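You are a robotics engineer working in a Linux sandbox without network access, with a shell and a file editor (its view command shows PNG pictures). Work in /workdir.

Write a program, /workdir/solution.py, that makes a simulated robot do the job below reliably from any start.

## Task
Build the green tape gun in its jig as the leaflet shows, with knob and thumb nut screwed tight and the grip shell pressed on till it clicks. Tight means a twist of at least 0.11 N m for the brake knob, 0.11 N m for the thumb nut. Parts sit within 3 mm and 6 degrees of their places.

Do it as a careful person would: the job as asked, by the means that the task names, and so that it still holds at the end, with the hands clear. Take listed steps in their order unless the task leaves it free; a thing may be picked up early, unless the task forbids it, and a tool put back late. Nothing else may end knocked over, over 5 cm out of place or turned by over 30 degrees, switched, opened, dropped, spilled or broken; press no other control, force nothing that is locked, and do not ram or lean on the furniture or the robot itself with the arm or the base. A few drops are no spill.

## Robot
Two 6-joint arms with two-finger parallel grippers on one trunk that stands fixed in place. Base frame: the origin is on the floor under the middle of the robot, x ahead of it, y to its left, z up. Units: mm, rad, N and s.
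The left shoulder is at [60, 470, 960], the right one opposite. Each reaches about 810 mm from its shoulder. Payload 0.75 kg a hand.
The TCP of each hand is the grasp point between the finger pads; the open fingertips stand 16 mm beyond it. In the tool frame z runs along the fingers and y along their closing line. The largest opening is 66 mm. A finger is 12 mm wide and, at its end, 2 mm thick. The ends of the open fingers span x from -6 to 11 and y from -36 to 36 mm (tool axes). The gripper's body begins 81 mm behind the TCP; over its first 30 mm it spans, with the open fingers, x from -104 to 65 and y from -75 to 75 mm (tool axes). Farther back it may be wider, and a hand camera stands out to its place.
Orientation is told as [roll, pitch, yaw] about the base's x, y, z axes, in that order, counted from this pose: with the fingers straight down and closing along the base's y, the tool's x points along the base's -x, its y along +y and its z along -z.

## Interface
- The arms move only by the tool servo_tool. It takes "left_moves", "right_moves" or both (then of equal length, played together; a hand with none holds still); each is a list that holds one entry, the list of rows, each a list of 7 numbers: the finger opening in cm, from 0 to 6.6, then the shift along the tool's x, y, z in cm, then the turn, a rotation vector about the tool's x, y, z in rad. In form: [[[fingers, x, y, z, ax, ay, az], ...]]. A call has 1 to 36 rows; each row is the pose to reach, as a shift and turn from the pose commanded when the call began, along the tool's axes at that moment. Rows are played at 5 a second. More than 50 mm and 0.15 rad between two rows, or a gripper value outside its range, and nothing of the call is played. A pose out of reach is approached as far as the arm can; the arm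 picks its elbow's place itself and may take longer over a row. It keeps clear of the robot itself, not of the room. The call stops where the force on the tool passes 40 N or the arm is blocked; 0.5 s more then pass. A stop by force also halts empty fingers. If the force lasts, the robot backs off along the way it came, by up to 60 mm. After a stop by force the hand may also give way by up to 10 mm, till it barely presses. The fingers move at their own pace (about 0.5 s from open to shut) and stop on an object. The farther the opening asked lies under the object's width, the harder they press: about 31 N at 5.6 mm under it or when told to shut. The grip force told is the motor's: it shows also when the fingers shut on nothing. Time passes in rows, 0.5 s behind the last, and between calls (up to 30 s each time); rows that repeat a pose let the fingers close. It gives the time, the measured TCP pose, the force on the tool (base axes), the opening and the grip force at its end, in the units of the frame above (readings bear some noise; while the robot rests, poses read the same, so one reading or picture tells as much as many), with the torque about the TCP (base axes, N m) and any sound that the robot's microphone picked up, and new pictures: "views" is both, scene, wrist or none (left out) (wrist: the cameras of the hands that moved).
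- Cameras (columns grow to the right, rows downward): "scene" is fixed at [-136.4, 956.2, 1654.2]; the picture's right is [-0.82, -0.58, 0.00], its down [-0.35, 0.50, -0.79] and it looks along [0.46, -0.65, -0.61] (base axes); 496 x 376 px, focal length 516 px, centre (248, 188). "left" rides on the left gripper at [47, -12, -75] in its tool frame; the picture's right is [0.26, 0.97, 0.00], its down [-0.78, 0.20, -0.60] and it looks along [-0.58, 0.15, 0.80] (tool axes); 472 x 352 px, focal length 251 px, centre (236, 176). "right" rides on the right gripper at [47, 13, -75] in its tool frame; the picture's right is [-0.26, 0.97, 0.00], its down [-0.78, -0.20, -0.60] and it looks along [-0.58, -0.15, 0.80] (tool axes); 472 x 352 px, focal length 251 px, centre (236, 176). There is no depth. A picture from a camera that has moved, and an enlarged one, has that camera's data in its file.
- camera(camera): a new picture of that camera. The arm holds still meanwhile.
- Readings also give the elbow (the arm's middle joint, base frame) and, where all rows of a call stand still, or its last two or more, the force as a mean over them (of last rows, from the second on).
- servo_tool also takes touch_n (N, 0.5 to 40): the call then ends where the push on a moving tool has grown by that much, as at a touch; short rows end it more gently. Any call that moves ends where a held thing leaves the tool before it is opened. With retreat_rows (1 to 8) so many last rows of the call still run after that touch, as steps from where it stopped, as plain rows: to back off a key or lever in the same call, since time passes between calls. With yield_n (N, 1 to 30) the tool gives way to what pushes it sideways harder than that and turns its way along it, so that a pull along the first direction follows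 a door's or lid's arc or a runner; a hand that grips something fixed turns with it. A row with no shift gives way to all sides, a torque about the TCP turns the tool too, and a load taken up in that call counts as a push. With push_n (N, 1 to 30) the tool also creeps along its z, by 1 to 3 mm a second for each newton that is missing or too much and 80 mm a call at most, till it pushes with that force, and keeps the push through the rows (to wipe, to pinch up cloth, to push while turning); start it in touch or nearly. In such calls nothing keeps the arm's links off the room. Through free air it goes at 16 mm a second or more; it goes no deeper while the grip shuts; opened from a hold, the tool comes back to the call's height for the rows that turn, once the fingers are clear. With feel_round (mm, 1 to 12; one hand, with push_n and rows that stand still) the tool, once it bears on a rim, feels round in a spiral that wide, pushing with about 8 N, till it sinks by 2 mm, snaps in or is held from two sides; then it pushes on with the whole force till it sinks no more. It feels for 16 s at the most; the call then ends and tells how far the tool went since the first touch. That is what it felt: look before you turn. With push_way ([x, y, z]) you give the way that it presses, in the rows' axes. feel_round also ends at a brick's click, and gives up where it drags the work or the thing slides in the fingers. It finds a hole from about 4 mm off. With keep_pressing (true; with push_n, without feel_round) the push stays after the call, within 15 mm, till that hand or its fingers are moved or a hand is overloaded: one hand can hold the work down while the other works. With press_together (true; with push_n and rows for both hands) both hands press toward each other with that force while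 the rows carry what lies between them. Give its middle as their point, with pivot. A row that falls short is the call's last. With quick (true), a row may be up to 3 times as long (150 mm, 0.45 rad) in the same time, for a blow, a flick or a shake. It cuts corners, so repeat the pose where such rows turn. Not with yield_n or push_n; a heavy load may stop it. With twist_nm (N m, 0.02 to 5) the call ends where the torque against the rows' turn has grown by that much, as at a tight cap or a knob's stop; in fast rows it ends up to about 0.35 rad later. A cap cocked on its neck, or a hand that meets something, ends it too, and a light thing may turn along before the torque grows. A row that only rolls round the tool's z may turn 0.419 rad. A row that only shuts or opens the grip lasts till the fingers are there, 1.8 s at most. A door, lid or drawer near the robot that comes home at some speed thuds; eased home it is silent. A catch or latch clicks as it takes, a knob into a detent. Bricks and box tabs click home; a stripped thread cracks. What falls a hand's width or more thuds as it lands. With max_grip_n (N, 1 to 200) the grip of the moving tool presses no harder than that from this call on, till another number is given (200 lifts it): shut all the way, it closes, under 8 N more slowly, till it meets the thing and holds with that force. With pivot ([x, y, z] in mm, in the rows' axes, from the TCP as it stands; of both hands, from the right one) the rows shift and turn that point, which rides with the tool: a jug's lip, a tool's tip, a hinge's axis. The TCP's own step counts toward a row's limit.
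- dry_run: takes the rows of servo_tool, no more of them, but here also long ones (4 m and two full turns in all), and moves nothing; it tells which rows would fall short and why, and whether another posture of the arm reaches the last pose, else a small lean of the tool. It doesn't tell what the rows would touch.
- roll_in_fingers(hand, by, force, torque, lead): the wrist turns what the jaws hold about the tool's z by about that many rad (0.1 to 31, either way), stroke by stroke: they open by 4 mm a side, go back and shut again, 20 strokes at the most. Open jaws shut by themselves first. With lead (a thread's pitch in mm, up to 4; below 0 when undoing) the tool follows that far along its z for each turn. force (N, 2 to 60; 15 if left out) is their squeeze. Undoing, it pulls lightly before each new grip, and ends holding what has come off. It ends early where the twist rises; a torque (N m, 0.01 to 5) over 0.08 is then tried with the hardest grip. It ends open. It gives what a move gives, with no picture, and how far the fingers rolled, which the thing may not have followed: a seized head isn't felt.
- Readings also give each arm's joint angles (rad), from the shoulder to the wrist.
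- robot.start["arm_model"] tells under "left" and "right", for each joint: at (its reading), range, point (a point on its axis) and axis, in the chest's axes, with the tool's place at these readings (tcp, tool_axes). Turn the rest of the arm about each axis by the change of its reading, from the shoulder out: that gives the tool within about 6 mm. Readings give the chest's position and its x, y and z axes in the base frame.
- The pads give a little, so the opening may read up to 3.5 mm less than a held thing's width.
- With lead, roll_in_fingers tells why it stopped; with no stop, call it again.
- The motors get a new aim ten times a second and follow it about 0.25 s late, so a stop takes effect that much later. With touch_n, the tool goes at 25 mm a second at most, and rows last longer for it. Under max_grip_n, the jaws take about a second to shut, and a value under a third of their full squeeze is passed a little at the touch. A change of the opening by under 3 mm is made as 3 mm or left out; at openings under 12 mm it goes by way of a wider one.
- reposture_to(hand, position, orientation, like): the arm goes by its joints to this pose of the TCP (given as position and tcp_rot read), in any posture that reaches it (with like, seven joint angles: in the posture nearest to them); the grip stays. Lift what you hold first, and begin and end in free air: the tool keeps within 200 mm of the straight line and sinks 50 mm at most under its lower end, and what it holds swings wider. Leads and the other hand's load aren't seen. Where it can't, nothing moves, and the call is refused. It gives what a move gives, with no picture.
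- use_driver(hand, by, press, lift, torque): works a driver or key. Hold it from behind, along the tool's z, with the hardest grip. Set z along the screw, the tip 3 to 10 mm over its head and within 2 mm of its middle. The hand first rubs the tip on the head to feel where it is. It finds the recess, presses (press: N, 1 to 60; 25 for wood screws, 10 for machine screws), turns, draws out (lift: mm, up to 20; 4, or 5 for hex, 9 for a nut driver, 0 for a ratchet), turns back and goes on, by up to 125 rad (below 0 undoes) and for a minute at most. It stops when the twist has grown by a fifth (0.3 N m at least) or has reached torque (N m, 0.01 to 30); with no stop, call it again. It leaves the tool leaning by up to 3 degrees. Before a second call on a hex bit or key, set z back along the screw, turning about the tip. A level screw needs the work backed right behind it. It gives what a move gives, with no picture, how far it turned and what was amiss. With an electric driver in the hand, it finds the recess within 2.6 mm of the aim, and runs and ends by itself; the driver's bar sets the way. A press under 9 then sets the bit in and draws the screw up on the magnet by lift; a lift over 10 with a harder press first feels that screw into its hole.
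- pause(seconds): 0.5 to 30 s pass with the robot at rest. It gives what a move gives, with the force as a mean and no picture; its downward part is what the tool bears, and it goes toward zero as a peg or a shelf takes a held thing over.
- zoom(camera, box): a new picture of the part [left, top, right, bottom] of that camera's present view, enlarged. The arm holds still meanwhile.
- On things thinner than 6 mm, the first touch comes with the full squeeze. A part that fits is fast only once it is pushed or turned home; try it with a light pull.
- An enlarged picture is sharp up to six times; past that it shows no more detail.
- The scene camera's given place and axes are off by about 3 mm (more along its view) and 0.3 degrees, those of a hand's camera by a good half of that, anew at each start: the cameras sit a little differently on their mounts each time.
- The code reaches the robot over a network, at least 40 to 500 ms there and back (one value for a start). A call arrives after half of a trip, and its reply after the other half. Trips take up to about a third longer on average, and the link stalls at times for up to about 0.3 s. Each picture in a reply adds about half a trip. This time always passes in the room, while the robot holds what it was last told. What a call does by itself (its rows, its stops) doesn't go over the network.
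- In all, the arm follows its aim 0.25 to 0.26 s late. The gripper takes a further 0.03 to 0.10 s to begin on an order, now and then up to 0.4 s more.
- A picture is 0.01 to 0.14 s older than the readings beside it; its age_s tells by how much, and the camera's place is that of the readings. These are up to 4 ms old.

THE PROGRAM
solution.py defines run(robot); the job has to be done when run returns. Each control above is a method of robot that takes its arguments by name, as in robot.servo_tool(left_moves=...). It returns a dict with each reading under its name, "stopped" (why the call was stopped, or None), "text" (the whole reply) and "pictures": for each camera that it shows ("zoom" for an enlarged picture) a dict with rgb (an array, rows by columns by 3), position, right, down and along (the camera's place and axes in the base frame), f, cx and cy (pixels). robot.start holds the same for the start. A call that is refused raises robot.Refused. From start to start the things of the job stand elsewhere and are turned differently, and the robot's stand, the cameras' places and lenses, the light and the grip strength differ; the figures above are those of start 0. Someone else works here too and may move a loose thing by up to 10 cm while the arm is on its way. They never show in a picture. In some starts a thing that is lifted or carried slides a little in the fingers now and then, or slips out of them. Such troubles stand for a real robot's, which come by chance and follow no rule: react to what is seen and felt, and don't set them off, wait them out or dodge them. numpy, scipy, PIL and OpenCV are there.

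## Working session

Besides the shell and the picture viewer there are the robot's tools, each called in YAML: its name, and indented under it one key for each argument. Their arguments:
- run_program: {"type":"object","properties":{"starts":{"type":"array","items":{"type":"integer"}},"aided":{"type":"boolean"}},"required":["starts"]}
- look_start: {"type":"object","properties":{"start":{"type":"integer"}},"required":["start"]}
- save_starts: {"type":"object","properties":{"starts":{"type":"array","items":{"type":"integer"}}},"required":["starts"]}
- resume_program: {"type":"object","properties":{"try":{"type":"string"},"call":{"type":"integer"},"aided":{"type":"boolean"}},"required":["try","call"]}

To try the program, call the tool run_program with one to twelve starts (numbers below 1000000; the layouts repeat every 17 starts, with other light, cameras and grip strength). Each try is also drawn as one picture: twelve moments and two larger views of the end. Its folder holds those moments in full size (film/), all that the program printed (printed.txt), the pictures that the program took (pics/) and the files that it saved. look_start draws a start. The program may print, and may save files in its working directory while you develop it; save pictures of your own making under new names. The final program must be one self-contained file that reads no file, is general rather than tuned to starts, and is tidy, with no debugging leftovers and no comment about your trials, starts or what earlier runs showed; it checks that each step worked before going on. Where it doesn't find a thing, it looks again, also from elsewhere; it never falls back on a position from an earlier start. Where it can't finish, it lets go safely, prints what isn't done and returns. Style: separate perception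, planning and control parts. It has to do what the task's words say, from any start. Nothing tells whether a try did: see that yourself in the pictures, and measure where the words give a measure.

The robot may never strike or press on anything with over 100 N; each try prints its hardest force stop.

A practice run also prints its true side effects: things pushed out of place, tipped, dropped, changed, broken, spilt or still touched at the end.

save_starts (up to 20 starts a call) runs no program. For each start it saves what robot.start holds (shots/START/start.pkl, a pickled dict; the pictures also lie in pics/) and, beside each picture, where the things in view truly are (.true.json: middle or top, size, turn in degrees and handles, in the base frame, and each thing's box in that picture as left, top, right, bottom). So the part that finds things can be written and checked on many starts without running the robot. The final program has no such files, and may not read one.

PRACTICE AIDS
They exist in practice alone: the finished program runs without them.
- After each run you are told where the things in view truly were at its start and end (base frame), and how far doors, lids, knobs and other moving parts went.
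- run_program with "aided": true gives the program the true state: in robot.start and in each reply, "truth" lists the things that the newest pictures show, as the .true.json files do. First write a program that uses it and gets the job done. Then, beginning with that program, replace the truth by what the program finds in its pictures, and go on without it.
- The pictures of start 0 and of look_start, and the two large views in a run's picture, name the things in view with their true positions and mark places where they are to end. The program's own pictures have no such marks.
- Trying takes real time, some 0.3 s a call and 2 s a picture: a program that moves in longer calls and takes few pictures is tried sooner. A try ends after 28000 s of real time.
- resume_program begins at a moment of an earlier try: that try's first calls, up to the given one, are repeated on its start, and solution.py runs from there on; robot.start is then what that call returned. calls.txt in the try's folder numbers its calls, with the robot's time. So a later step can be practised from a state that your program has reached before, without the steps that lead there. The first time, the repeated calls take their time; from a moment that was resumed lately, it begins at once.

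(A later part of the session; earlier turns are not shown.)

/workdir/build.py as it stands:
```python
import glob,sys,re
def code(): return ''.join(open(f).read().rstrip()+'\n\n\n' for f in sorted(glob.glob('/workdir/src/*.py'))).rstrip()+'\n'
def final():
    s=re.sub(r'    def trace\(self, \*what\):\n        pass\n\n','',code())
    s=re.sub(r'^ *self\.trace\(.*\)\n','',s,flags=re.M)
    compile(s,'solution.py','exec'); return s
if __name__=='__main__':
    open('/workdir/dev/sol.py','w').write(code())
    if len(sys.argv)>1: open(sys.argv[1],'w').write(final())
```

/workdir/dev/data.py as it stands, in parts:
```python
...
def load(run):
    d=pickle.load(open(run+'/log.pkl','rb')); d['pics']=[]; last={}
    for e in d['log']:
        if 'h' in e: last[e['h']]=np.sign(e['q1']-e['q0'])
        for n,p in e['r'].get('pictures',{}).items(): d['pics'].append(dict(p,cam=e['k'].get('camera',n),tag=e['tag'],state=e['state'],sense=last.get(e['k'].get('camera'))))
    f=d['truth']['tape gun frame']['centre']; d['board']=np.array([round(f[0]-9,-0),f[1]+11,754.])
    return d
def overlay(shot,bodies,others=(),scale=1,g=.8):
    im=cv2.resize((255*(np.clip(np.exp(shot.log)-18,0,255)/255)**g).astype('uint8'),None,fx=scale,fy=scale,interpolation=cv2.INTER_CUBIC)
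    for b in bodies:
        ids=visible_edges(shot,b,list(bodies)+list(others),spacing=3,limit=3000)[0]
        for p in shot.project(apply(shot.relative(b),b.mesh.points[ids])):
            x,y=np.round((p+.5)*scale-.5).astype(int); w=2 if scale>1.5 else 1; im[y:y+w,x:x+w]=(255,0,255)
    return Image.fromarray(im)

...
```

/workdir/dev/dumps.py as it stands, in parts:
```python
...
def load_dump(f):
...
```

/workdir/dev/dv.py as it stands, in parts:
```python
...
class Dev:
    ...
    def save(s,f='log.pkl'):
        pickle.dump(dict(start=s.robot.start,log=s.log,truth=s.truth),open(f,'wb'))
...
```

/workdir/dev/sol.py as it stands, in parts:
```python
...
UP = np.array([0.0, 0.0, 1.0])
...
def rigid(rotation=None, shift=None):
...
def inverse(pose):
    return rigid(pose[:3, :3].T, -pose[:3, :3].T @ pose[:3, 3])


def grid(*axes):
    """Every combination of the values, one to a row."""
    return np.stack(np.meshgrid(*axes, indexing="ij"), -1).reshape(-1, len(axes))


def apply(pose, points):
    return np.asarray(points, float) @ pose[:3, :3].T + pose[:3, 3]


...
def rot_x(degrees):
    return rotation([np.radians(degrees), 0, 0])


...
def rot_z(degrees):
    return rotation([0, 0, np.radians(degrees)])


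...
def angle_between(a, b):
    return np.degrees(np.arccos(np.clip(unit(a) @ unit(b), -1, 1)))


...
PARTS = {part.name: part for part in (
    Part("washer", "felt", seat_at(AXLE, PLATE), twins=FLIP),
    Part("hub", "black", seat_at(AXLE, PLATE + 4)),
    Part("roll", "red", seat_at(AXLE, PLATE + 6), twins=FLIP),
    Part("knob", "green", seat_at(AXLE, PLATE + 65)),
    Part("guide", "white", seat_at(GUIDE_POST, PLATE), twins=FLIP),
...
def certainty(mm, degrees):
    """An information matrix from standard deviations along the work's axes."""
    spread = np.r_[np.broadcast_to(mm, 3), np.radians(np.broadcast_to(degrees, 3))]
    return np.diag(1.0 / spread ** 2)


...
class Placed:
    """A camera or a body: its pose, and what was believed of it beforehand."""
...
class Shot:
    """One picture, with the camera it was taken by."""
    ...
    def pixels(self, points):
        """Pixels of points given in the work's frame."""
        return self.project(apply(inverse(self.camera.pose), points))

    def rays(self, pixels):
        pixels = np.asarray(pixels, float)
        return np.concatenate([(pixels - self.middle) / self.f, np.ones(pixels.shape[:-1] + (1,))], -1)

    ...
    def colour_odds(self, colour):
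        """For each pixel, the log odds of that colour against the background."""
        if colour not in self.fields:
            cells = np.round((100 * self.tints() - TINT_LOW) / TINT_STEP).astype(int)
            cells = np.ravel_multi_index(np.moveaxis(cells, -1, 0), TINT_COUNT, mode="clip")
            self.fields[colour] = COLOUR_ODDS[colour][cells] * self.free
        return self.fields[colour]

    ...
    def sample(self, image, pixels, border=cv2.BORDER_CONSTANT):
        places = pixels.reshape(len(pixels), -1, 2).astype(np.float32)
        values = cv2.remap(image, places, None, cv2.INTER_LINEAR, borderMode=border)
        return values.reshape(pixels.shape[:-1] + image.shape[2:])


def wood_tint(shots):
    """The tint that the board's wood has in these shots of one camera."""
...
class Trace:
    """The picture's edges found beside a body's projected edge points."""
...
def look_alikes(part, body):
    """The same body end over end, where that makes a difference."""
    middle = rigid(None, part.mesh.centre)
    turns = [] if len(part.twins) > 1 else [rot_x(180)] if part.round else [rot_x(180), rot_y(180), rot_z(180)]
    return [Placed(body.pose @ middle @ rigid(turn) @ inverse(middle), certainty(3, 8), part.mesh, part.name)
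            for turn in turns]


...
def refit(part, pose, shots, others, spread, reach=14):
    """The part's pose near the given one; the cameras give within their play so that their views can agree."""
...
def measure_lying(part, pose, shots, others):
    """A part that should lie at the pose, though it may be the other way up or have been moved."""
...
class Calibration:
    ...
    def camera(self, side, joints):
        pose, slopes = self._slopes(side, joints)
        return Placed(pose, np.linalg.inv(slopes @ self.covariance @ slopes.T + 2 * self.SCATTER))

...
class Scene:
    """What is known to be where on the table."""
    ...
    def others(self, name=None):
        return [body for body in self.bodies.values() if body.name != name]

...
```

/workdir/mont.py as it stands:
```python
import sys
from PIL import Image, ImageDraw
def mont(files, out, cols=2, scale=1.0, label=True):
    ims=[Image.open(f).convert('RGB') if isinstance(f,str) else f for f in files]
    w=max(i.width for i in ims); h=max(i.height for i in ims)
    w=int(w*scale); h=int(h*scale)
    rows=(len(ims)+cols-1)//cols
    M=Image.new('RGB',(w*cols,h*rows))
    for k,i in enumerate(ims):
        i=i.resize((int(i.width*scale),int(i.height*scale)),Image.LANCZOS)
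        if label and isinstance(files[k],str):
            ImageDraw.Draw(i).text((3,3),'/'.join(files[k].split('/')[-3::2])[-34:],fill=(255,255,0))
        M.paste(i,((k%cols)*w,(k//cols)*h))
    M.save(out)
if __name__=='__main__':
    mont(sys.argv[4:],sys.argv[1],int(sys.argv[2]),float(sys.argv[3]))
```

```bash
cd /workdir && cat src/45_scene.py; sed -n 1,58p src/25_models.py; cat runs/047_start154/pics/567_zoom.json; echo; cat runs/047_start154/pics/566_right.json; echo; cat dev/dumps.py; sed -n 1,80p dev/drive.py; ls runs/04[0-4]*/ | head -30
```

```text
class Scene:
    """What is known to be where on the table."""

    def __init__(self):
        self.solids = frame_solids()
        self.frame = Placed(np.eye(4), certainty([0.6, 0.6, 0.05], [0.03, 0.03, 0.5]), Mesh(self.solids), "frame")
        self.fixed = [Placed(np.eye(4), None, BOARD_MESH, "board"), self.frame]
        self.bodies = {body.name: body for body in self.fixed}
        self.clutter = self.stand = np.zeros((0, 3))

    def put(self, part, pose):
        self.bodies[part.name] = Placed(pose, None, part.mesh, part.name)

    def seat(self, part):
        """The part's place on the frame, which has a little play in its jig."""
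        return self.frame.pose @ part.seat

    def note_fitted(self, part):
        """A fitted part that has next to no play is from now on one of the frame's landmarks."""
        if part.name in CLOSE_FITS:
            self.put(part, self.seat(part))
            self.solids += [solid.moved(part.seat) for solid in part_solids()[part.name]]
            self.frame.mesh = Mesh(self.solids)

    def others(self, name=None):
        return [body for body in self.bodies.values() if body.name != name]

    def clouds(self, without=None):
        """Points on everything that stands above the table and the board."""
        clouds = [apply(body.pose, body.mesh.cloud) for body in self.others(without) if body.name != "board"]
        return clouds + [BOARD_MESH.cloud[BOARD_MESH.cloud[:, 2] > 1], self.clutter, self.stand]

    def note_surroundings(self, shots, base):
        """Put the robot's stand in its place and find the leaflet, which the search for parts has to leave out."""
        self.stand = apply(base, STAND)
        leaflet = find_leaflet(shots)
        if leaflet is not None:
            self.bodies[leaflet.name] = leaflet

    def note_clutter(self, shots):
        """Put walls round the unknown things that stand beside the board."""
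        plan = find_clutter(shots, self.others())
        plan[np.ix_(np.abs(PLAN_X) < BOARD[0] / 2 + 25, np.abs(PLAN_Y) < BOARD[1] / 2 + 25)] = 0
        plan[PLAN_X < 0] = 0
        rows, columns = np.nonzero(plan - cv2.erode(plan, disc(3)))
        outline = np.c_[PLAN_X[rows], PLAN_Y[columns]]
        self.clutter = np.concatenate([level(outline, z) for z in np.arange(TABLE_TOP, 80, 6)])


class Eyes:
    """Takes pictures with the hands' cameras and works out where they were taken from."""

    def __init__(self, robot, calibration, scene):
        self.robot, self.calibration, self.scene = robot, calibration, scene
        self.woods = dict.fromkeys(SIDES, USUAL_WOOD)

    def trace(self, *what):
        pass

    def picture(self, side):
        return self.robot.camera(camera=side)["pictures"][side]

    def enlarged(self, side, shot, focus, radius):
        """A zoom on the ball round the focus, or None if it fills the picture anyway."""
        size = np.array([shot.width, shot.height])
        half = size / size[1] * max(shot.f * radius / np.linalg.norm(focus - shot.camera.pose[:3, 3]), size[1] / 10)
        if half[1] > 0.38 * size[1]:
            return None
        centre = np.clip(shot.pixels(focus), half, size - half)
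        box = np.round(np.r_[centre - half, centre + half]).astype(int).tolist()
        return self.robot.zoom(camera=side, box=box)["pictures"]["zoom"]

    def shot(self, side, picture, camera, width):
        shot = Shot(picture, camera)
        shot.cover([solid.moved(inverse(self.calibration.mounts[side].pose)) for solid in finger_solids(width)])
        shot.wood = self.woods[side]
        return shot

    def register(self, side, joints, shots):
        """Fit the shots' common camera to the board and the frame; True if they showed well."""
        camera, frame, fixed = shots[0].camera, self.scene.frame, self.scene.fixed
        before = frame.pose

        def placing(start, handicap):
            camera.pose, frame.pose = start, before
            return support_of(fit(shots[:1], fixed, self.scene.others(), 8)) - handicap, camera.pose, frame.pose

        doubt = np.degrees(np.sqrt(np.trace(np.linalg.inv(camera.prior)[3:, 3:])))
        if doubt > 2:
            swing_camera(shots[0], fixed, min(7, 2.5 * doubt))
        placings = [placing(camera.pose, 0)]
        if placings[0][0] < 0.78:
            camera.pose, frame.pose = camera.expected, before
            placings += [placing(start, 0.015) for start in likely_cameras(shots[0], fixed, 3)]
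        support, camera.pose, frame.pose = max(placings, key=lambda entry: entry[0])
        traces = fit(shots, fixed, self.scene.others(), 4)
        enough = 0.55 if support == placings[0][0] else 0.64
        if max(support, support_of(traces)) < enough or sum(len(trace.ids) for trace in traces) < 40:
            camera.pose, frame.pose = camera.expected, before
            return False
        surprise = difference(camera.pose, camera.expected)
        if surprise @ camera.prior @ surprise > 80 and support > 0.7:
            self.calibration.loosen(3, 0.7)
        self.calibration.learn(side, joints, camera)
        return True

    def orient(self, views):
        """Learn the cameras' mounts and the board's place from a first tour; no shots if it was not found."""
        for side in SIDES:
            own = [(picture, width) for hand, picture, _, width in views if hand == side]
            fit_mount(self.calibration.mounts[side], own)
            self.woods[side] = wood_tint([self.shot(side, picture, None, width) for picture, width in own])
        board = find_board([self.shot(side, picture, self.calibration.camera(side, joints), width)
                            for side, picture, joints, width in views])
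        if board is None:
            return []
        self.calibration.anchor(self.calibration.board @ board)
        shots = self.placed_shots(views)
        return shots if len(self.calibration.sightings) >= len(views) / 2 else []

    def placed_shots(self, views):
        """Shots of a tour's views, each fitted to the work where that shows in it."""
        shots = [self.shot(side, picture, None, width) for side, picture, _, width in views]
        unplaced = list(zip(shots, views))[::-1]
        for _ in range(2):
            for entry in list(unplaced):
                shot, (side, _, joints, _) = entry
                shot.camera = self.calibration.camera(side, joints)
                if self.register(side, joints, [shot]):
                    unplaced.remove(entry)
        for shot in shots:
            shot.camera.prior = None
        return shots

    def has_in_view(self, arm, point):
        x, y, z = apply(inverse(arm.pose @ self.calibration.mounts[arm.side].pose), point)
        return bool(z < 330 and abs(x) < 0.7 * z and abs(y) < 0.62 * z)

    def sight(self, arm, blockers, focus, radius):
        """Shots from where the arm is, enlarged round the focus too, and whether they could be fitted to the work."""
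        side = arm.side
        camera = self.calibration.camera(side, arm.joints)
        shots = [self.shot(side, self.picture(side), camera, arm.width)]
        zoom = self.enlarged(side, shots[0], focus, radius)
        if zoom is not None:
            shots.append(self.shot(side, zoom, camera, arm.width))
            shots[1].enlarged = True
        for shot in shots:
            shot.blockers = list(blockers)
        placed = self.register(side, arm.joints, shots)
        if not placed and len(edges_in_view(shots[0], self.scene.fixed, 120)[0]) > 120:
            self.calibration.loosen(7, 1.5)
            camera.prior = self.calibration.camera(side, arm.joints).prior
            placed = self.register(side, arm.joints, shots)
        self.trace(side, placed, camera)
        return shots, placed

    def look(self, blockers, focus, radius):
        """Shots from the arms, given with what blocks their views; tells the arms where they truly are."""
        sights = [self.sight(arm, blockers[arm], focus, radius) for arm in blockers]
        every = [shot for shots, _ in sights for shot in shots]
        if sum(placed for _, placed in sights) > 1:
            fit(every, self.scene.fixed, self.scene.others(), 3)
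        for arm, (shots, placed) in zip(blockers, sights):
            camera = shots[0].camera
            doubt = camera.spread if placed else np.linalg.inv(camera.prior)
            camera.play, camera.prior = np.linalg.inv(doubt + np.linalg.inv(certainty(0.25, 0.02))), None
            arm.seen_from(camera.pose)
        for shot in every:
            shot.blockers = [body for body in shot.blockers if body.name not in PARTS]
        return every
BOARD = (260.0, 700.0, 14.0)
BOARD_TOP = 754.0
PLATE = 3.0
POST_TOP = 55.0
POST_HEADING = 118.0
AXLE = np.array([45.6, 75.5])
MIDDLE_POST = np.array([-32.7, 25.3])
SQUARE_POST = MIDDLE_POST + 35.0 * rot_z(POST_HEADING)[:2, 0]
GUIDE_POST = MIDDLE_POST - 35.0 * rot_z(POST_HEADING)[:2, 0]
HANDLE = rigid(rot_z(-90), [41.9, -72.9, 27.0])


def handle_outline():
    along = np.r_[-55.8, np.linspace(-49, 49, 22), 55.8]
    front = np.c_[along, -15.5 - 1.23 * np.cos(2 * np.pi * (along - 2.0) / 27.7)]
    t = np.linspace(-1, 1, 9)
    back = np.c_[-55.8 * t, 17.0 - 1.1 * t - 2.0 * t ** 2]
    radii = np.zeros(len(front) + len(back))
    radii[[0, len(front) - 1, len(front), -1]] = 2.7
    return rounded(np.r_[front, back], radii, 2)


def post(centre, radius, shoulder, tip, top):
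    return lathe([(radius, PLATE), (radius, shoulder), (tip, shoulder + 0.01),
                  (tip, top - 1.5), (tip - 1, top)], "steel", centre, 16)


def frame_solids():
    plate = [(78.4, 67.5), (66.4, 101.6), (31.3, 107.5), (-60.7, 67.6),
             (-52.5, 17.2), (-22.6, -20.7), (61.5, -20.7)]
    peg = [(3, 0), (3, 5), (2, 6)]
    return [prism(rounded(plate, 7.6), 0, PLATE, "plate"),
            post(AXLE, 4, 66.2, 3, 78), post(MIDDLE_POST, 4, POST_TOP, 3, 74.4),
            post(GUIDE_POST, 3, POST_TOP, 2, 61.5),
            prism(rectangle(6.4, 6.4, SQUARE_POST, POST_HEADING), PLATE, POST_TOP, "steel"),
            lathe([(2, POST_TOP), (2, 60), (1, 61.5)], "steel", SQUARE_POST, 16),
            prism(rectangle(31.7, 9, (41.6, -11.6)), PLATE, 27.3, "plate"),
            decal(rectangle(36, 9, (11.6, 11.3), POST_HEADING), PLATE, "paper"),
            prism(handle_outline(), -13.8, 0, "green").moved(HANDLE),
            lathe(peg, "green", (34, 0), 12).moved(HANDLE),
            lathe(peg, "green", (-34, 0), 12).moved(HANDLE)]


def board_solids():
    blocks = [(29.6, 7.7, (74.5, 22.5), 78.9, 5.4), (29.6, 7.7, (-16.5, 91.7), 23.5, 5.4),
              (29.6, 7.7, (-61.2, 41.8), 98.9, 5.4), (29.6, 7.7, (-41.2, -4.5), 128.2, 5.4),
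              (30, 15.3, (37.7, -103), 0, 11.7), (8, 15.3, (18.7, -103), 0, 20.5),
              (8, 15.3, (63, -103), 0, 20.5), (6, 6, (-45, -300), 0, 13),
              (40, 7.5, (25.6, -237), 0, 7.3), (40, 7.5, (25.6, -273), 0, 7.3)]
    pegs = [(2.8, (-60, -225)), (3.8, (-60, -160)), (3.6, (-75, 175))]
    return ([prism(rectangle(*BOARD[:2]), -BOARD[2], 0, "wood"), decal(rectangle(12, 100, (-119, 288)), 0, "paper")]
            + [prism(rectangle(*block[:4]), 0, block[4], "blue") for block in blocks]
            + [lathe([(radius, 0), (radius, 13)], "blue", centre, 12) for radius, centre in pegs])


def bores(outline, height):
    return [decal(outline, height, "hole"), decal(outline, 0, "hole", -1)]

{"position": [298.9, -26.4, 841.4], "right": [0.0222, 0.9869, 0.1597], "down": [0.443, -0.1529, 0.8834], "along": [0.8962, 0.0512, -0.4406], "f": 845.6, "cx": 229.3, "cy": 486.2, "age_s": 0.018}
{"position": [298.9, -26.3, 841.5], "right": [0.0221, 0.9869, 0.16], "down": [0.4428, -0.1531, 0.8834], "along": [0.8963, 0.0514, -0.4405], "f": 250.8, "cx": 236.0, "cy": 176.0, "age_s": 0.021}
from data import *
def load_dump(f):
    d=pickle.load(open(f,'rb')); part=PARTS[d['name']]; S=Scene(); S.frame.pose=d['others']['frame']; S.frame.expected=np.eye(4)
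    for n,p in d['others'].items():
        if n in PARTS: S.put(PARTS[n],p)
    shots=[]
    for e in d['shots']:
        if not e['enlarged']: cam=Placed(e['camera'])
        s=Shot(e,cam); s.enlarged=e['enlarged']; s.wood=e['wood']; s.free=np.unpackbits(e['free'])[:s.width*s.height].reshape(s.height,s.width)
        s.blockers=[Placed(p,None,hand_mesh(min(a,b) if len(shots)>0 and not(len(shots)==1 and s.enlarged) else max(a,b)),'hand') for p,a,b in e['blockers']]
        shots.append(s)
    return d,part,S,shots
def by_camera(shots):
    out=[]
    for s in shots:
        if s.enlarged: out[-1].append(s)
        else: out.append([s])
    return out
import sys,os,time,pickle,builtins
sys.path.insert(0,'/workdir/dev')
from data import *
from harness import Logged
import sol
np.set_printoptions(precision=1,suppress=True,linewidth=220)
OUT=open('trace.txt','a')
def log(*a): print(*a,file=OUT,flush=True)
def both(*a):
    import traceback
    e=sys.exc_info()[1]
    if e is not None and not isinstance(e,Setback): a=a+('BUG',traceback.format_exc()[-700:])
    print(*a,flush=True); log('!!',*a)
sol.print=both
class Dev(Job):
    count=0
    def truth(s,part):
        t=s.robot.truth.get(NAMES[part.name]); b=s.robot.truth.get('tape gun board')
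        return None if t is None or b is None else (np.round(rot_z(-90-b['yaw'])@(np.array(t['centre'])-[*b['centre'][:2],754])).astype(int).tolist(),t['tilt'],int(t['yaw']))
    def trace(s,what,part,*a):
        head=f"[{len(s.robot.log)} {s.robot.last['clock']:.0f}s] {what} {part.name if part else ''}"
        if a and isinstance(a[0],list) and isinstance(a[0][0],Shot):
            shots,pose,support=a[:3]; Dev.count+=1; b=Placed(pose,None,part.mesh,part.name)
            for i,sh in enumerate(shots): overlay(sh,[b]+s.scene.fixed,s.scene.others(part.name)+sh.blockers,g=.7).save(f'v{Dev.count:03d}{"abcd"[i]}_{what}_{part.name}.jpg',quality=88)
            arm=[x for x in s.arms.values() if x.part is part]
            pickle.dump(dict(name=part.name,what=what,pose=pose,truth=s.truth(part),hand=arm[0].pose if arm else None,shots=[dict(rgb=np.round(np.exp(sh.log)-18).astype('uint8'),f=sh.f,cx=sh.middle[0]+.5,cy=sh.middle[1]+.5,free=np.packbits(sh.free),wood=sh.wood,camera=sh.camera.pose,enlarged=sh.enlarged,blockers=[(b.pose,int(round(s.arms['left'].width)),int(round(s.arms['right'].width))) for b in sh.blockers]) for sh in shots],camera=shots[0].camera.pose,expected=shots[0].camera.expected,others={b.name:b.pose for b in s.scene.others(part.name)}),open(f'v{Dev.count:03d}.pkl','wb'))
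            log(head,f'v{Dev.count} sup {support:.2f} sc {a[3]:.1f}',apply(pose,part.mesh.centre),f'tilt {angle_between(pose[:3,2],UP):.0f}',s.truth(part) or '',f'n{len(shots)}',
                  *( ['in',apply(arm[0].held,part.mesh.centre),'w',arm[0].width] if arm else []),*a[4:])
        else:
            log(head,*[(x*[1,1,1,57.3,57.3,57.3] if isinstance(x,np.ndarray) and x.shape==(6,) else round(float(x),1) if isinstance(x,float) else x[:70] if isinstance(x,str) else x) for x in a if x is not None])
    def checkpoint(s,name):
        r=s.robot; objs=[s,s.eyes,*s.arms.values()]
        for o in objs: o.robot=None
        for a in s.arms.values(): a.reply={k:v for k,v in a.reply.items() if k!='pictures'}
        pickle.dump((s,r.truth,len(r.log),Dev.count),open(f'cp_{name}.pkl','wb'))
        for o in objs: o.robot=r
        log('== checkpoint',name,'call',len(r.log),f'cpu {time.process_time():.0f}',*[(t['centre'][:2],t['yaw']) for t in [r.truth.get('tape gun board')] if t])
    def fit(s,part):
        s.checkpoint(part.name)
        if s.only and part.name not in s.only: return True
        return super().fit(part)
    def step(s,part):
        s.steps=getattr(s,'steps',0)+1
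        if s.steps>s.limit: raise KeyboardInterrupt
        return super().step(part)
def eye_trace(s,side,placed,camera):
    d=gap(camera.pose,camera.expected)
    if not placed or d[0]>4.5 or d[1]>1.3: log(f'[{len(s.robot.log)} {s.robot.last["clock"]:.0f}s]','unregistered' if not placed else 'far',side,np.array(d),camera.pose[:3,3])
Eyes.trace=eye_trace
def resume(robot,path):
    s,truth,n,Dev.count=pickle.load(open(path,'rb')); r=Logged(robot); r.truth={**truth,**r.truth}; r.log=[None]*n
    if 'clock' not in r.last: r.last=s.arms['left'].reply
    for o in [s,s.eyes,*s.arms.values()]: o.robot=r
    for a in s.arms.values():
        a.clicked=False
        if a.part: a.part=PARTS[a.part.name]
    if not hasattr(s.scene,'solids'):
        s.scene.solids=frame_solids()
        for n in list(PARTS)[:list(PARTS).index(os.path.basename(path)[3:-4])]: s.scene.note_fitted(PARTS[n])
    return s
def go(robot,run=None,first='washer',only=None,limit=12):
    """the job, from a checkpoint if given"""
    job=resume(robot,f'/workdir/runs/{run}/cp_{first}.pkl') if run else Dev(Logged(robot))
    job.only,job.limit=only,limit; left=list(PARTS)[list(PARTS).index(first):]
    try:
        if not run: job.get_bearings()
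        while left:
            job.steps=0
            if not job.fit(PARTS[left[0]]): break
            left.pop(0)
        job.stand_back()
    except KeyboardInterrupt: pass
    both('LEFT',left,f'calls {len(job.robot.log)} cpu {time.process_time():.0f}')
    return job
runs/040_start116/:
calls.txt
cp_cheek.pkl
cp_guide.pkl
cp_hub.pkl
cp_knob.pkl
cp_nut.pkl
cp_roll.pkl
cp_rubber.pkl
cp_shell.pkl
cp_washer.pkl
cp_wiper.pkl
film
film.png
pics
printed.txt
solution.py
trace.txt
v001.pkl
v001a_seen_washer.jpg
v001b_seen_washer.jpg
v002.pkl
v002a_held_washer.jpg
v002b_held_washer.jpg
v003.pkl
v003a_held_washer.jpg
v003b_held_washer.jpg
v003c_held_washer.jpg
v003d_held_washer.jpg
v004.pkl
```

```bash
cd /workdir/dev && python3 ../build.py && cat > z1.py <<'EOF'
import sys,json,glob,time
sys.path.insert(0,'/workdir/dev')
from dumps import *
from PIL import Image
np.set_printoptions(precision=2,suppress=True,linewidth=200)
nut=PARTS['nut']
def pic(run,name):
    f=f'/workdir/runs/{run}/pics/{name}'
    d=json.load(open(f+'.json')); d['rgb']=np.array(Image.open(f+'.png').convert('RGB')); return d
def case(run,full,zoom,board,side='right',width=40):
    a,b=pic(run,full),pic(run,zoom)
    cam=Placed(rigid(np.c_[a['right'],a['down'],a['along']],np.array(a['position'])-[*board,754]),certainty(6,4))
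    shots=[Shot(a,cam),Shot(b,cam)]; shots[1].enlarged=True
    wood=wood_tint(shots[:1])
    for s in shots: s.wood=wood
    cam.prior=None
    return shots
if __name__=='__main__':
    shots=case('047_start154','566_right','567_zoom',(555,-50))
    S=Scene()
    z=shots[1]; o=z.colour_odds('brass')>1
    ys,xs=np.nonzero(o); print(xs.mean(),ys.mean(),o.sum())
    ray=z.camera.pose[:3,:3]@z.rays([np.median(xs),np.median(ys)]); c=z.camera.pose[:3,3]
    p=c+ray*(-5-c[2])/ray[2]; print(p)
    for flip in (0,180):
        pose=rigid(rot_x(flip),p)@rigid(None,-nut.mesh.centre)
        m=refit(nut,pose,shots,S.others(),certainty(2.5,3))
        m=refit(nut,m.pose,shots,S.others(),certainty(2.5,3))
        print(flip,m.support,m.score,apply(m.pose,nut.mesh.centre),angle_between(m.pose[:3,2],UP))
        for b in look_alikes(nut,Placed(m.pose)):
            r=refit(nut,b.pose,shots,S.others(),certainty(2.5,3),8)
            print('  rival',r.support,r.score,apply(r.pose,nut.mesh.centre),angle_between(r.pose[:3,2],UP))
            overlay(shots[1],[Placed(r.pose,None,nut.mesh,'nut')],[],g=.7).save(f'/workdir/tmp/z_{flip}_r.png')
        overlay(shots[1],[Placed(m.pose,None,nut.mesh,'nut')],[],g=.7).save(f'/workdir/tmp/z_{flip}.png')
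        r=measure_lying(nut,m.pose,shots,S.others()); print('  lying',r.support,r.score,angle_between(r.pose[:3,2],UP))
EOF
python3 z1.py; cd ..; python3 mont.py tmp/z.png 4 0.8 tmp/z_0.png tmp/z_0_r.png tmp/z_180.png tmp/z_180_r.png; ls runs/0[2-4]*/v*a_seen_nut.jpg | wc -l;  ls runs/0[2-4]*/v*a_held_nut.jpg | wc -l; grep -h "seen nut" runs/04[0-4]*/trace.txt | cut -c1-150 | head -70
```

```text
238.1333493368541 190.0544919882374 16663
[-165.11   38.02   -5.  ]
0 0.7551566124496262 6.689271801609524 [-162.34   36.62  -12.16] 2.857151676764861
  rival 0.7284896809545448 7.462362118777021 [-162.28   36.5    -9.33] 177.03065913631622
  lying 0.70415481647674 7.192711868400753 178.59697299554148
180 0.7217546948881303 7.496148440866829 [-162.36   36.49   -9.25] 176.99147492429404
  rival 0.7554745296944335 6.660454639956307 [-162.37   36.62  -12.13] 2.8892816329992352
  lying 0.7051604716792891 7.212718605576523 178.6251676017266
177
221
[494 1096s] seen nut v53 sup 0.78 sc 7.5 [ -87.5 -346.     4.8] tilt 0  n2
[539 1159s] seen nut v58 sup 0.70 sc 6.0 [-32.5  26.   74.5] tilt 1  n4
[597 1445s] seen nut v59 sup 0.73 sc 7.0 [-33.   26.4  68.1] tilt 1  n4
[551 1237s] seen nut v55 sup 0.77 sc 7.8 [-170.2   20.5   -6.4] tilt 0  n2
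[583 1289s] seen nut v59 sup 0.74 sc 6.0 [-32.2  25.1  74.2] tilt 1  n4
[659 1614s] seen nut v60 sup 0.75 sc 6.2 [-32.4  25.1  68.2] tilt 0  n4
[517 1198s] seen nut v52 sup 0.78 sc 7.7 [-175.4  -64.3   -9.5] tilt 0  n2
[558 1264s] seen nut v58 sup 0.67 sc 6.1 [-32.2  25.1  74.2] tilt 1  n4
[625 1572s] seen nut v59 sup 0.68 sc 5.9 [-32.3  24.4  68.1] tilt 1  n4
[507 1083s] seen nut v53 sup 0.77 sc 7.5 [ -57.5 -338.3    5.4] tilt 0  n2
[549 1181s] seen nut v55 sup 0.73 sc 8.0 [   0.6 -198.1    3.7] tilt 0  n2
[589 1288s] seen nut v57 sup 0.82 sc 8.6 [ -37.3 -158.1    4.6] tilt 5  n2
[634 1354s] seen nut v63 sup 0.67 sc 6.4 [-32.1  26.5  73.7] tilt 0  n4
[702 1600s] seen nut v64 sup 0.72 sc 6.4 [-32.4  26.2  68. ] tilt 1  n4
[569 1199s] seen nut v52 sup 0.72 sc 7.3 [-164.    38.    -7.5] tilt 180  n2
[573 1216s] seen nut v53 sup 0.75 sc 9.8 [-163.7   37.9   -7.1] tilt 180  n2
[623 1311s] seen nut v59 sup 0.74 sc 6.7 [-32.7  25.1  74.1] tilt 0  n4
[695 1606s] seen nut v60 sup 0.77 sc 6.7 [-32.4  24.7  68.2] tilt 0  n4
[510 1116s] seen nut v49 sup 0.74 sc 8.7 [-116.2   37.5    5.7] tilt 1  n2
[555 1193s] seen nut v55 sup 0.69 sc 6.7 [-31.2  25.8  74. ] tilt 0  n4
[617 1461s] seen nut v56 sup 0.70 sc 6.3 [-32.9  26.4  68.1] tilt 1  n4
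[498 1289s] seen nut v48 sup 0.80 sc 8.3 [ -95.2 -285.1    5.4] tilt 0  n2
[535 1354s] seen nut v53 sup 0.69 sc 6.7 [-32.2  25.4  74.3] tilt 1  n4
[606 1675s] seen nut v54 sup 0.72 sc 6.3 [-32.3  25.4  68.1] tilt 0  n4
[502 1086s] seen nut v49 sup 0.78 sc 8.0 [-177.5 -110.6   -6.4] tilt 0  n2
[543 1172s] seen nut v50 sup 0.77 sc 6.8 [-178.4 -113.9   -9.4] tilt 0  n2
[581 1227s] seen nut v54 sup 0.76 sc 6.3 [-32.5  25.2  74. ] tilt 0  n4
[650 1529s] seen nut v55 sup 0.77 sc 6.4 [-32.3  25.6  68.2] tilt 0  n4
[496 1040s] seen nut v50 sup 0.77 sc 7.3 [ -94.8 -285.5    4.8] tilt 0  n2
[534 1091s] seen nut v55 sup 0.73 sc 7.0 [-32.1  25.4  74.4] tilt 1  n4
[594 1338s] seen nut v56 sup 0.75 sc 7.2 [-32.8  25.2  68.1] tilt 0  n4
[569 1274s] seen nut v51 sup 0.79 sc 8.2 [-157.5 -256.9   -7.7] tilt 0  n2
[648 1420s] seen nut v60 sup 0.71 sc 6.5 [-31.7  25.9  73.9] tilt 1  n4
[715 1724s] seen nut v61 sup 0.71 sc 6.3 [-33.   25.9  68.2] tilt 1  n4
[531 1239s] seen nut v55 sup 0.67 sc 3.9 [-145.   204.2   -5.8] tilt 90  n2
[569 1305s] seen nut v59 sup 0.70 sc 6.1 [-32.9  25.5  74. ] tilt 1  n4
[639 1616s] seen nut v60 sup 0.72 sc 5.8 [-32.6  25.6  68.1] tilt 0  n4
[532 1295s] seen nut v50 sup 0.72 sc 6.3 [-112.6  -11.4    5.4] tilt 0  n2
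[575 1372s] seen nut v55 sup 0.72 sc 6.2 [-32.   24.7  74. ] tilt 1  n4
[653 1691s] seen nut v56 sup 0.73 sc 6.0 [-32.2  25.1  68.5] tilt 0  n4
[529 1207s] seen nut v52 sup 0.75 sc 7.0 [ -87.3 -345.8    4.5] tilt 0  n2
[567 1292s] seen nut v53 sup 0.78 sc 8.9 [ -93.5 -345.9    5.3] tilt 0  n2
[601 1352s] seen nut v57 sup 0.72 sc 6.7 [-32.4  24.3  74.2] tilt 0  n4
[661 1639s] seen nut v58 sup 0.73 sc 6.7 [-32.7  24.9  68.3] tilt 0  n4
[577 1189s] seen nut v56 sup 0.78 sc 4.8 [-180.5  -37.3   -6.5] tilt 0  n2
[580 1204s] seen nut v57 sup 0.74 sc 5.9 [-179.7  -36.1   -8.7] tilt 0  n2
[613 1251s] seen nut v61 sup 0.73 sc 6.0 [-31.9  25.2  74.2] tilt 1  n4
[684 1561s] seen nut v62 sup 0.76 sc 6.4 [-32.5  25.3  68.3] tilt 0  n4
[554 1114s] seen nut v52 sup 0.80 sc 8.1 [-176.   -66.4   -7.8] tilt 0  n2
[598 1174s] seen nut v57 sup 0.73 sc 6.7 [-31.8  26.1  74.1] tilt 0  n4
[677 1475s] seen nut v58 sup 0.78 sc 6.4 [-32.5  25.   68.2] tilt 0  n4
[529 1146s] seen nut v52 sup 0.78 sc 7.0 [ -57.3 -338.8    5.7] tilt 0  n2
[562 1198s] seen nut v57 sup 0.73 sc 5.5 [-32.5  25.2  74.4] tilt 1  n4
[620 1424s] seen nut v58 sup 0.75 sc 7.4 [-32.7  26.3  68.3] tilt 0  n4
[509 1112s] seen nut v49 sup 0.69 sc 6.2 [-163.5   37.6   -7.3] tilt 180  n2
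[514 1119s] seen nut v50 sup 0.68 sc 6.2 [-163.5   37.6   -7.6] tilt 180  n4
[518 1136s] seen nut v51 sup 0.77 sc 10.7 [-163.6   37.6   -7.3] tilt 180  n2
[568 1231s] seen nut v57 sup 0.74 sc 7.2 [-33.1  25.   74.1] tilt 0  n4
[634 1511s] seen nut v58 sup 0.74 sc 6.3 [-32.5  25.1  68.3] tilt 0  n4
[497 1057s] seen nut v50 sup 0.77 sc 8.5 [-104.9   14.1    5.3] tilt 0  n2
[525 1094s] seen nut v54 sup 0.72 sc 7.3 [-32.3  25.7  74.1] tilt 1  n4
[585 1350s] seen nut v55 sup 0.72 sc 6.5 [-32.9  26.4  68.4] tilt 1  n4
[484 997s] seen nut v49 sup 0.77 sc 8.5 [-116.4   37.1    6.4] tilt 0  n2
[526 1052s] seen nut v54 sup 0.65 sc 6.9 [-32.1  26.4  74. ] tilt 1  n4
[586 1309s] seen nut v55 sup 0.75 sc 7.0 [-32.7  26.3  68.2] tilt 0  n4
[512 1086s] seen nut v50 sup 0.70 sc 5.8 [-165.2  139.5   -7.4] tilt 0  n2
[561 1160s] seen nut v55 sup 0.68 sc 6.8 [-32.8  25.9  74.2] tilt 1  n4
[622 1397s] seen nut v56 sup 0.76 sc 7.0 [-32.5  26.   68.3] tilt 0  n4
```

View /workdir/tmp/z.png

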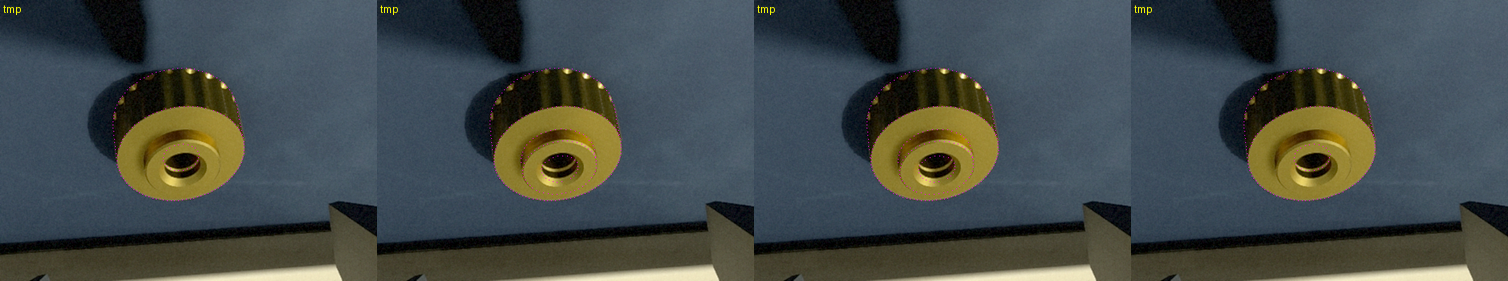

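```bash
cd /workdir/dev && cat > z2.py <<'EOF'
from z1 import *
def ring(pose,shots,others):
    body=Placed(pose,None,nut.mesh,'nut'); out=[]
    for s in shots:
        t=Trace(s,body,others,3)
        r=np.hypot(t.points[:,0],t.points[:,1]); k=(np.abs(r-6.9)<0.4)
        out.append((s.enlarged,t.support[k],t.points[k,2]))
    return out
def flip(pose):
    m=rigid(None,UP*7.4); return pose@m@rigid(rot_x(180))@inverse(m)
def both(pose,shots,others):
    res=[]
    for p in (pose,flip(pose)):
        m=refit(nut,p,shots,others,certainty(1.5,3),5)
        res.append((m.score,m.support,ring(m.pose,shots,others)))
    return res
if __name__=='__main__':
    part,parts=int(sys.argv[1]),int(sys.argv[2])
    fs=sorted(glob.glob('/workdir/runs/0[2-4]*/v*a_*_nut.jpg'))[::-1][part::parts]
    out=[];t0=time.time()
    for f in fs:
        try: d,p,S,shots=load_dump(f[:f.rindex('/')+5]+'.pkl')
        except Exception as e: continue
        out.append((f,d['what'],d['pose'],d['truth'],both(d['pose'],shots,S.others('nut'))))
        if time.time()-t0>150: break
    if part==0:
        shots=case('047_start154','566_right','567_zoom',(555,-50)); S=Scene()
        pose=rigid(rot_x(180),[-162.36,36.49,-9.25])@rigid(None,-nut.mesh.centre)
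        out.append(('154','seen',pose,None,both(pose,shots,S.others())))
    pickle.dump(out,open(f'/workdir/tmp/z2_{part}.pkl','wb')); print(len(out),len(fs),time.time()-t0)
EOF
export OMP_NUM_THREADS=1 OPENBLAS_NUM_THREADS=1; python3 z2.py 0 2 & python3 z2.py 1 2; wait
cat > z3.py <<'EOF'
from z1 import *
out=sum([pickle.load(open(f'/workdir/tmp/z2_{k}.pkl','rb')) for k in (0,1)],[])
rows=[]
for f,what,pose,truth,res in out:
    v=[]
    for sc,sup,rs in res:
        big=np.concatenate([s for e,s,z in rs if e] or [np.zeros(0)]); al=np.concatenate([s for e,s,z in rs])
        v.append((sc,sup,len(big),big.mean() if len(big) else 0,len(al),al.mean() if len(al) else 0))
    rows.append((f[14:],what,angle_between(pose[:3,2],UP),truth,v))
pickle.dump(rows,open('/workdir/tmp/z3.pkl','wb'))
print('TRUE collar visible')
for f,w,t,tr,v in sorted(rows,key=lambda r:r[4][0][3]):
    if v[0][2]>20: print(f,round(t),tr and tr[1],np.array(v[0]),np.array(v[1]))
print('FALSE collar')
F=[r for r in rows if r[4][1][2]>20]
print(len(F),np.percentile([r[4][1][3] for r in F],[0,25,50,75,90,97,100]))
for f,w,t,tr,v in sorted(F,key=lambda r:-r[4][1][3])[:25]: print(f,round(t),tr and tr[1],np.array(v[0]),np.array(v[1]))
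EOF
python3 z3.py | cut -c1-175
```

```text
206 206 50.262492179870605
207 206 51.303515911102295
TRUE collar visible
026_start61/v062a_seen_nut.jpg 91 90 [ 0.95  0.52 22.    0.49 31.    0.55] [-0.03  0.53 23.    0.57 31.    0.52]
026_start61/v061a_seen_nut.jpg 90 90 [ 1.47  0.57 21.    0.5  30.    0.54] [-0.11  0.48 23.    0.53 33.    0.53]
026_start61/v060a_seen_nut.jpg 86 90 [ -inf  0.   21.    0.5  27.    0.53] [-4.65  0.31 52.    0.37 65.    0.38]
026_start61/v066a_seen_nut.jpg 90 90 [ 0.32  0.49 42.    0.53 47.    0.53] [0.43 0.43 0.   0.   4.   0.59]
026_start61/v059a_seen_nut.jpg 90 90 [-1.84  0.42 21.    0.56 30.    0.61] [-3.35  0.33 18.    0.36 25.    0.41]
026_start61/v068a_seen_nut.jpg 93 90 [-0.43  0.48 21.    0.57 29.    0.56] [-0.44  0.35 32.    0.44 41.    0.5 ]
026_start61/v067a_seen_nut.jpg 88 90 [-0.12  0.55 41.    0.59 53.    0.61] [-0.16  0.55  0.    0.    0.    0.  ]
028_start63/v053a_held_nut.jpg 1 1 [ 3.    0.62 29.    0.6  40.    0.61] [  1.81   0.52 107.     0.43 145.     0.47]
028_start63/v052a_held_nut.jpg 1 1 [ 2.21  0.59 28.    0.63 39.    0.65] [  0.68   0.42  97.     0.45 132.     0.46]
026_start61/v064a_seen_nut.jpg 90 90 [ 1.29  0.63 25.    0.65 35.    0.66] [ 1.94  0.66 21.    0.66 30.    0.71]
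040_start120/v052a_seen_nut.jpg 180 None [ 7.43  0.72 68.    0.69 90.    0.67] [6.68 0.75 0.   0.   0.   0.  ]
034_start68/v068a_held_nut.jpg 0 0 [ 2.93  0.47 25.    0.7  33.    0.73] [  1.53   0.48 116.     0.4  156.     0.43]
044_start137/v054a_held_nut.jpg 77 None [ 4.21  0.55 72.    0.71 95.    0.72] [ 2.43  0.44 66.    0.36 99.    0.35]
044_start137/v049a_seen_nut.jpg 180 None [ 6.26  0.7  69.    0.71 92.    0.7 ] [3.95 0.69 0.   0.   0.   0.  ]
044_start137/v050a_seen_nut.jpg 180 None [  5.81   0.65 126.     0.71 161.     0.71] [ 3.96  0.49 17.    0.78 21.    0.79]
026_start52/v050a_seen_nut.jpg 179 180 [ 8.22  0.74 68.    0.72 91.    0.71] [7.17 0.78 0.   0.   0.   0.  ]
 180 None [ 7.5   0.72 67.    0.72 89.    0.69] [6.67 0.75 0.   0.   0.   0.  ]
044_start137/v052a_held_nut.jpg 179 None [ 6.47  0.72 65.    0.74 96.    0.72] [5.02 0.74 0.   0.   0.   0.  ]
028_start65/v059a_held_nut.jpg 0 0 [ 3.88  0.7  24.    0.74 32.    0.76] [  1.26   0.47  87.     0.4  121.     0.43]
034_start82/v055a_held_nut.jpg 0 1 [ 3.8   0.69 26.    0.74 35.    0.76] [  1.59   0.5  103.     0.32 141.     0.38]
039_start112/v055a_held_nut.jpg 1 None [ 3.4   0.6  22.    0.74 29.    0.77] [  2.06   0.56  92.     0.48 126.     0.49]
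034_start82/v057a_held_nut.jpg 0 0 [ 3.53  0.69 27.    0.75 36.    0.77] [  0.9    0.47 106.     0.28 143.     0.34]
028_start65/v060a_held_nut.jpg 0 1 [ 4.16  0.73 25.    0.75 34.    0.76] [  2.02   0.48  91.     0.34 128.     0.39]
040_start120/v056a_held_nut.jpg 78 None [ 5.01  0.59 67.    0.76 87.    0.72] [ 4.23  0.54 62.    0.44 92.    0.45]
028_start65/v061a_held_nut.jpg 0 0 [ 3.86  0.69 24.    0.76 32.    0.78] [  1.78   0.52 100.     0.35 138.     0.39]
026_start52/v054a_held_nut.jpg 77 77 [ 4.96  0.59 68.    0.77 89.    0.74] [ 3.4   0.55 66.    0.39 94.    0.41]
040_start120/v054a_held_nut.jpg 179 None [ 6.79  0.74 65.    0.78 94.    0.74] [4.96 0.73 0.   0.   0.   0.  ]
026_start52/v052a_held_nut.jpg 179 180 [ 6.64  0.75 69.    0.8  98.    0.76] [5.12 0.74 0.   0.   0.   0.  ]
040_start120/v053a_seen_nut.jpg 180 None [ 9.89  0.75 68.    0.81 91.    0.77] [8.47 0.78 0.   0.   0.   0.  ]
026_start52/v051a_seen_nut.jpg 180 180 [10.43  0.77 67.    0.82 92.    0.79] [8.95 0.78 0.   0.   0.   0.  ]
044_start137/v051a_seen_nut.jpg 180 None [10.91  0.77 69.    0.83 94.    0.82] [8.35 0.77 0.   0.   0.   0.  ]
034_start68/v067a_held_nut.jpg 0 0 [ 3.69  0.7  26.    0.83 35.    0.84] [  0.32   0.43 112.     0.34 149.     0.38]
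034_start82/v056a_held_nut.jpg 0 0 [ 3.67  0.68 25.    0.83 35.    0.81] [  0.62   0.46  96.     0.27 130.     0.3 ]
034_start68/v066a_held_nut.jpg 1 1 [ 3.61  0.69 23.    0.84 32.    0.84] [  1.63   0.52 106.     0.4  143.     0.42]
027_start78/v054a_held_nut.jpg 2 1 [ 4.53  0.72 23.    0.84 32.    0.85] [  2.66   0.57 100.     0.44 133.     0.47]
027_start78/v055a_held_nut.jpg 1 0 [ 4.26  0.64 24.    0.84 31.    0.85] [  1.99   0.46 108.     0.47 139.     0.5 ]
FALSE collar
394 [0.12 0.33 0.42 0.48 0.55 0.61 0.66]
026_start61/v064a_seen_nut.jpg 90 90 [ 1.29  0.63 25.    0.65 35.    0.66] [ 1.94  0.66 21.    0.66 30.    0.71]
034_start71/v057a_held_nut.jpg 0 0 [ 3.17  0.66 14.    0.84 18.    0.83] [  2.68   0.46 108.     0.65 144.     0.62]
022_start13/v057a_held_nut.jpg 1 0 [ 2.65  0.45 11.    0.53 14.    0.6 ] [  2.57   0.53 106.     0.64 147.     0.63]
034_start77/v052a_held_nut.jpg 1 1 [5.15 0.74 0.   0.   0.   0.  ] [ 4.4   0.68 64.    0.63 94.    0.61]
044_start141/v051a_held_nut.jpg 0 None [3.69 0.74 0.   0.   0.   0.  ] [ 4.1   0.69 66.    0.63 95.    0.62]
044_start138/v051a_held_nut.jpg 0 None [4.91 0.74 0.   0.   0.   0.  ] [ 4.58  0.67 64.    0.62 96.    0.58]
034_start77/v053a_held_nut.jpg 1 0 [2.53 0.49 0.   0.   0.   0.  ] [  1.64   0.45  99.     0.62 133.     0.6 ]
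034_start72/v058a_held_nut.jpg 0 0 [ 3.6   0.56 14.    0.8  19.    0.82] [  3.15   0.51 122.     0.62 157.     0.61]
039_start113/v053a_held_nut.jpg 0 None [2.93 0.66 0.   0.   0.   0.  ] [  2.7    0.59 117.     0.62 155.     0.61]
034_start71/v053a_seen_nut.jpg 0 0 [9.34 0.77 0.   0.   0.   0.  ] [ 8.62  0.7  69.    0.61 93.    0.6 ]
043_start129/v050a_seen_nut.jpg 0 None [7.35 0.77 0.   0.   0.   0.  ] [ 6.15  0.71 65.    0.61 89.    0.58]
039_start112/v052a_seen_nut.jpg 0 None [6.67 0.72 0.   0.   0.   0.  ] [ 5.35  0.67 66.    0.61 84.    0.56]
027_start58/v054a_held_nut.jpg 0 0 [5.07 0.75 0.   0.   0.   0.  ] [ 4.44  0.67 62.    0.61 94.    0.59]
034_start70/v051a_held_nut.jpg 1 1 [4.47 0.73 0.   0.   0.   0.  ] [ 4.37  0.65 66.    0.6  99.    0.57]
022_start13/v058a_seated_nut.jpg 0 0 [ 4.99  0.53 13.    0.25 17.    0.38] [  3.88   0.45 126.     0.6  162.     0.58]
039_start113/v054a_seen_nut.jpg 0 None [5.59 0.7  0.   0.   0.   0.  ] [  4.96   0.63 130.     0.59 168.     0.57]
034_start70/v050a_seen_nut.jpg 0 0 [8.68 0.76 0.   0.   0.   0.  ] [ 6.85  0.67 68.    0.59 92.    0.55]
040_start116/v058a_seen_nut.jpg 1 None [3.94 0.44 0.   0.   0.   0.  ] [  3.66   0.48 127.     0.59 164.     0.59]
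034_start71/v054a_held_nut.jpg 1 0 [5.31 0.77 0.   0.   0.   0.  ] [ 4.89  0.68 63.    0.59 93.    0.56]
034_start71/v056a_held_nut.jpg 0 0 [ 3.87  0.69 13.    0.87 16.    0.86] [  2.79   0.42 103.     0.59 143.     0.58]
044_start141/v054a_held_nut.jpg 0 None [3.79 0.6  0.   0.   0.   0.  ] [  3.81   0.61 129.     0.59 173.     0.58]
034_start71/v055a_held_nut.jpg 1 1 [ 3.62  0.58 16.    0.71 18.    0.72] [  2.94   0.45 101.     0.58 139.     0.59]
040_start122/v050a_held_nut.jpg 1 None [3.58 0.73 0.   0.   0.   0.  ] [ 3.44  0.65 68.    0.58 99.    0.55]
039_start110/v059a_held_nut.jpg 1 None [ 3.26  0.53 15.    0.54 18.    0.58] [  2.77   0.48 106.     0.58 141.     0.56]
026_start61/v063a_seen_nut.jpg 90 90 [ 0.2   0.6  20.    0.58 28.    0.61] [-0.79  0.5  22.    0.58 30.    0.5 ]
```

```bash
cd /workdir/dev && cat > z4.py <<'EOF'
from z2 import *
import cv2
from PIL import ImageDraw
rows=pickle.load(open('/workdir/tmp/z3.pkl','rb'))
true=[r for r in rows if r[4][0][2]>55 and r[0]]
false=sorted([r for r in rows if r[4][1][2]>55 and r[4][0][2]==0],key=lambda r:-r[4][1][3])
ims=[]
for r in true[:14]+false[:18]+false[30::20][:8]:
    f='/workdir/runs/'+r[0]; d,p,S,shots=load_dump(f[:f.rindex('/')+5]+'.pkl')
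    s=([s for s in shots if s.enlarged] or shots)[0]; pose=d['pose']
    eye=apply(inverse(pose),s.camera.pose[:3,3])
    z=12 if eye[2]>6 else 2.8
    a=np.degrees(np.arctan2(eye[1],eye[0]))
    g=grid(np.linspace(-15,15,150),np.linspace(-15,15,150),[z])@rot_z(a).T
    im=s.sample(s.log,s.pixels(apply(pose,g)).reshape(150,150,2))
    im=Image.fromarray(np.clip((np.exp(im)-18)*200/np.percentile(np.exp(im)-18,97),0,255).astype('uint8'))
    ImageDraw.Draw(im).text((1,1),r[0][:3]+r[0][9:20]+f' {np.degrees(np.arctan2(np.hypot(*eye[:2]),abs(eye[2]-z))):.0f}',fill=(255,255,255))
    ims.append(im)
sys.path.insert(0,'/workdir'); from mont import mont
mont(ims,'/workdir/tmp/z4.png',10,1.0)
EOF
python3 z4.py
```

```text
(no output)
```

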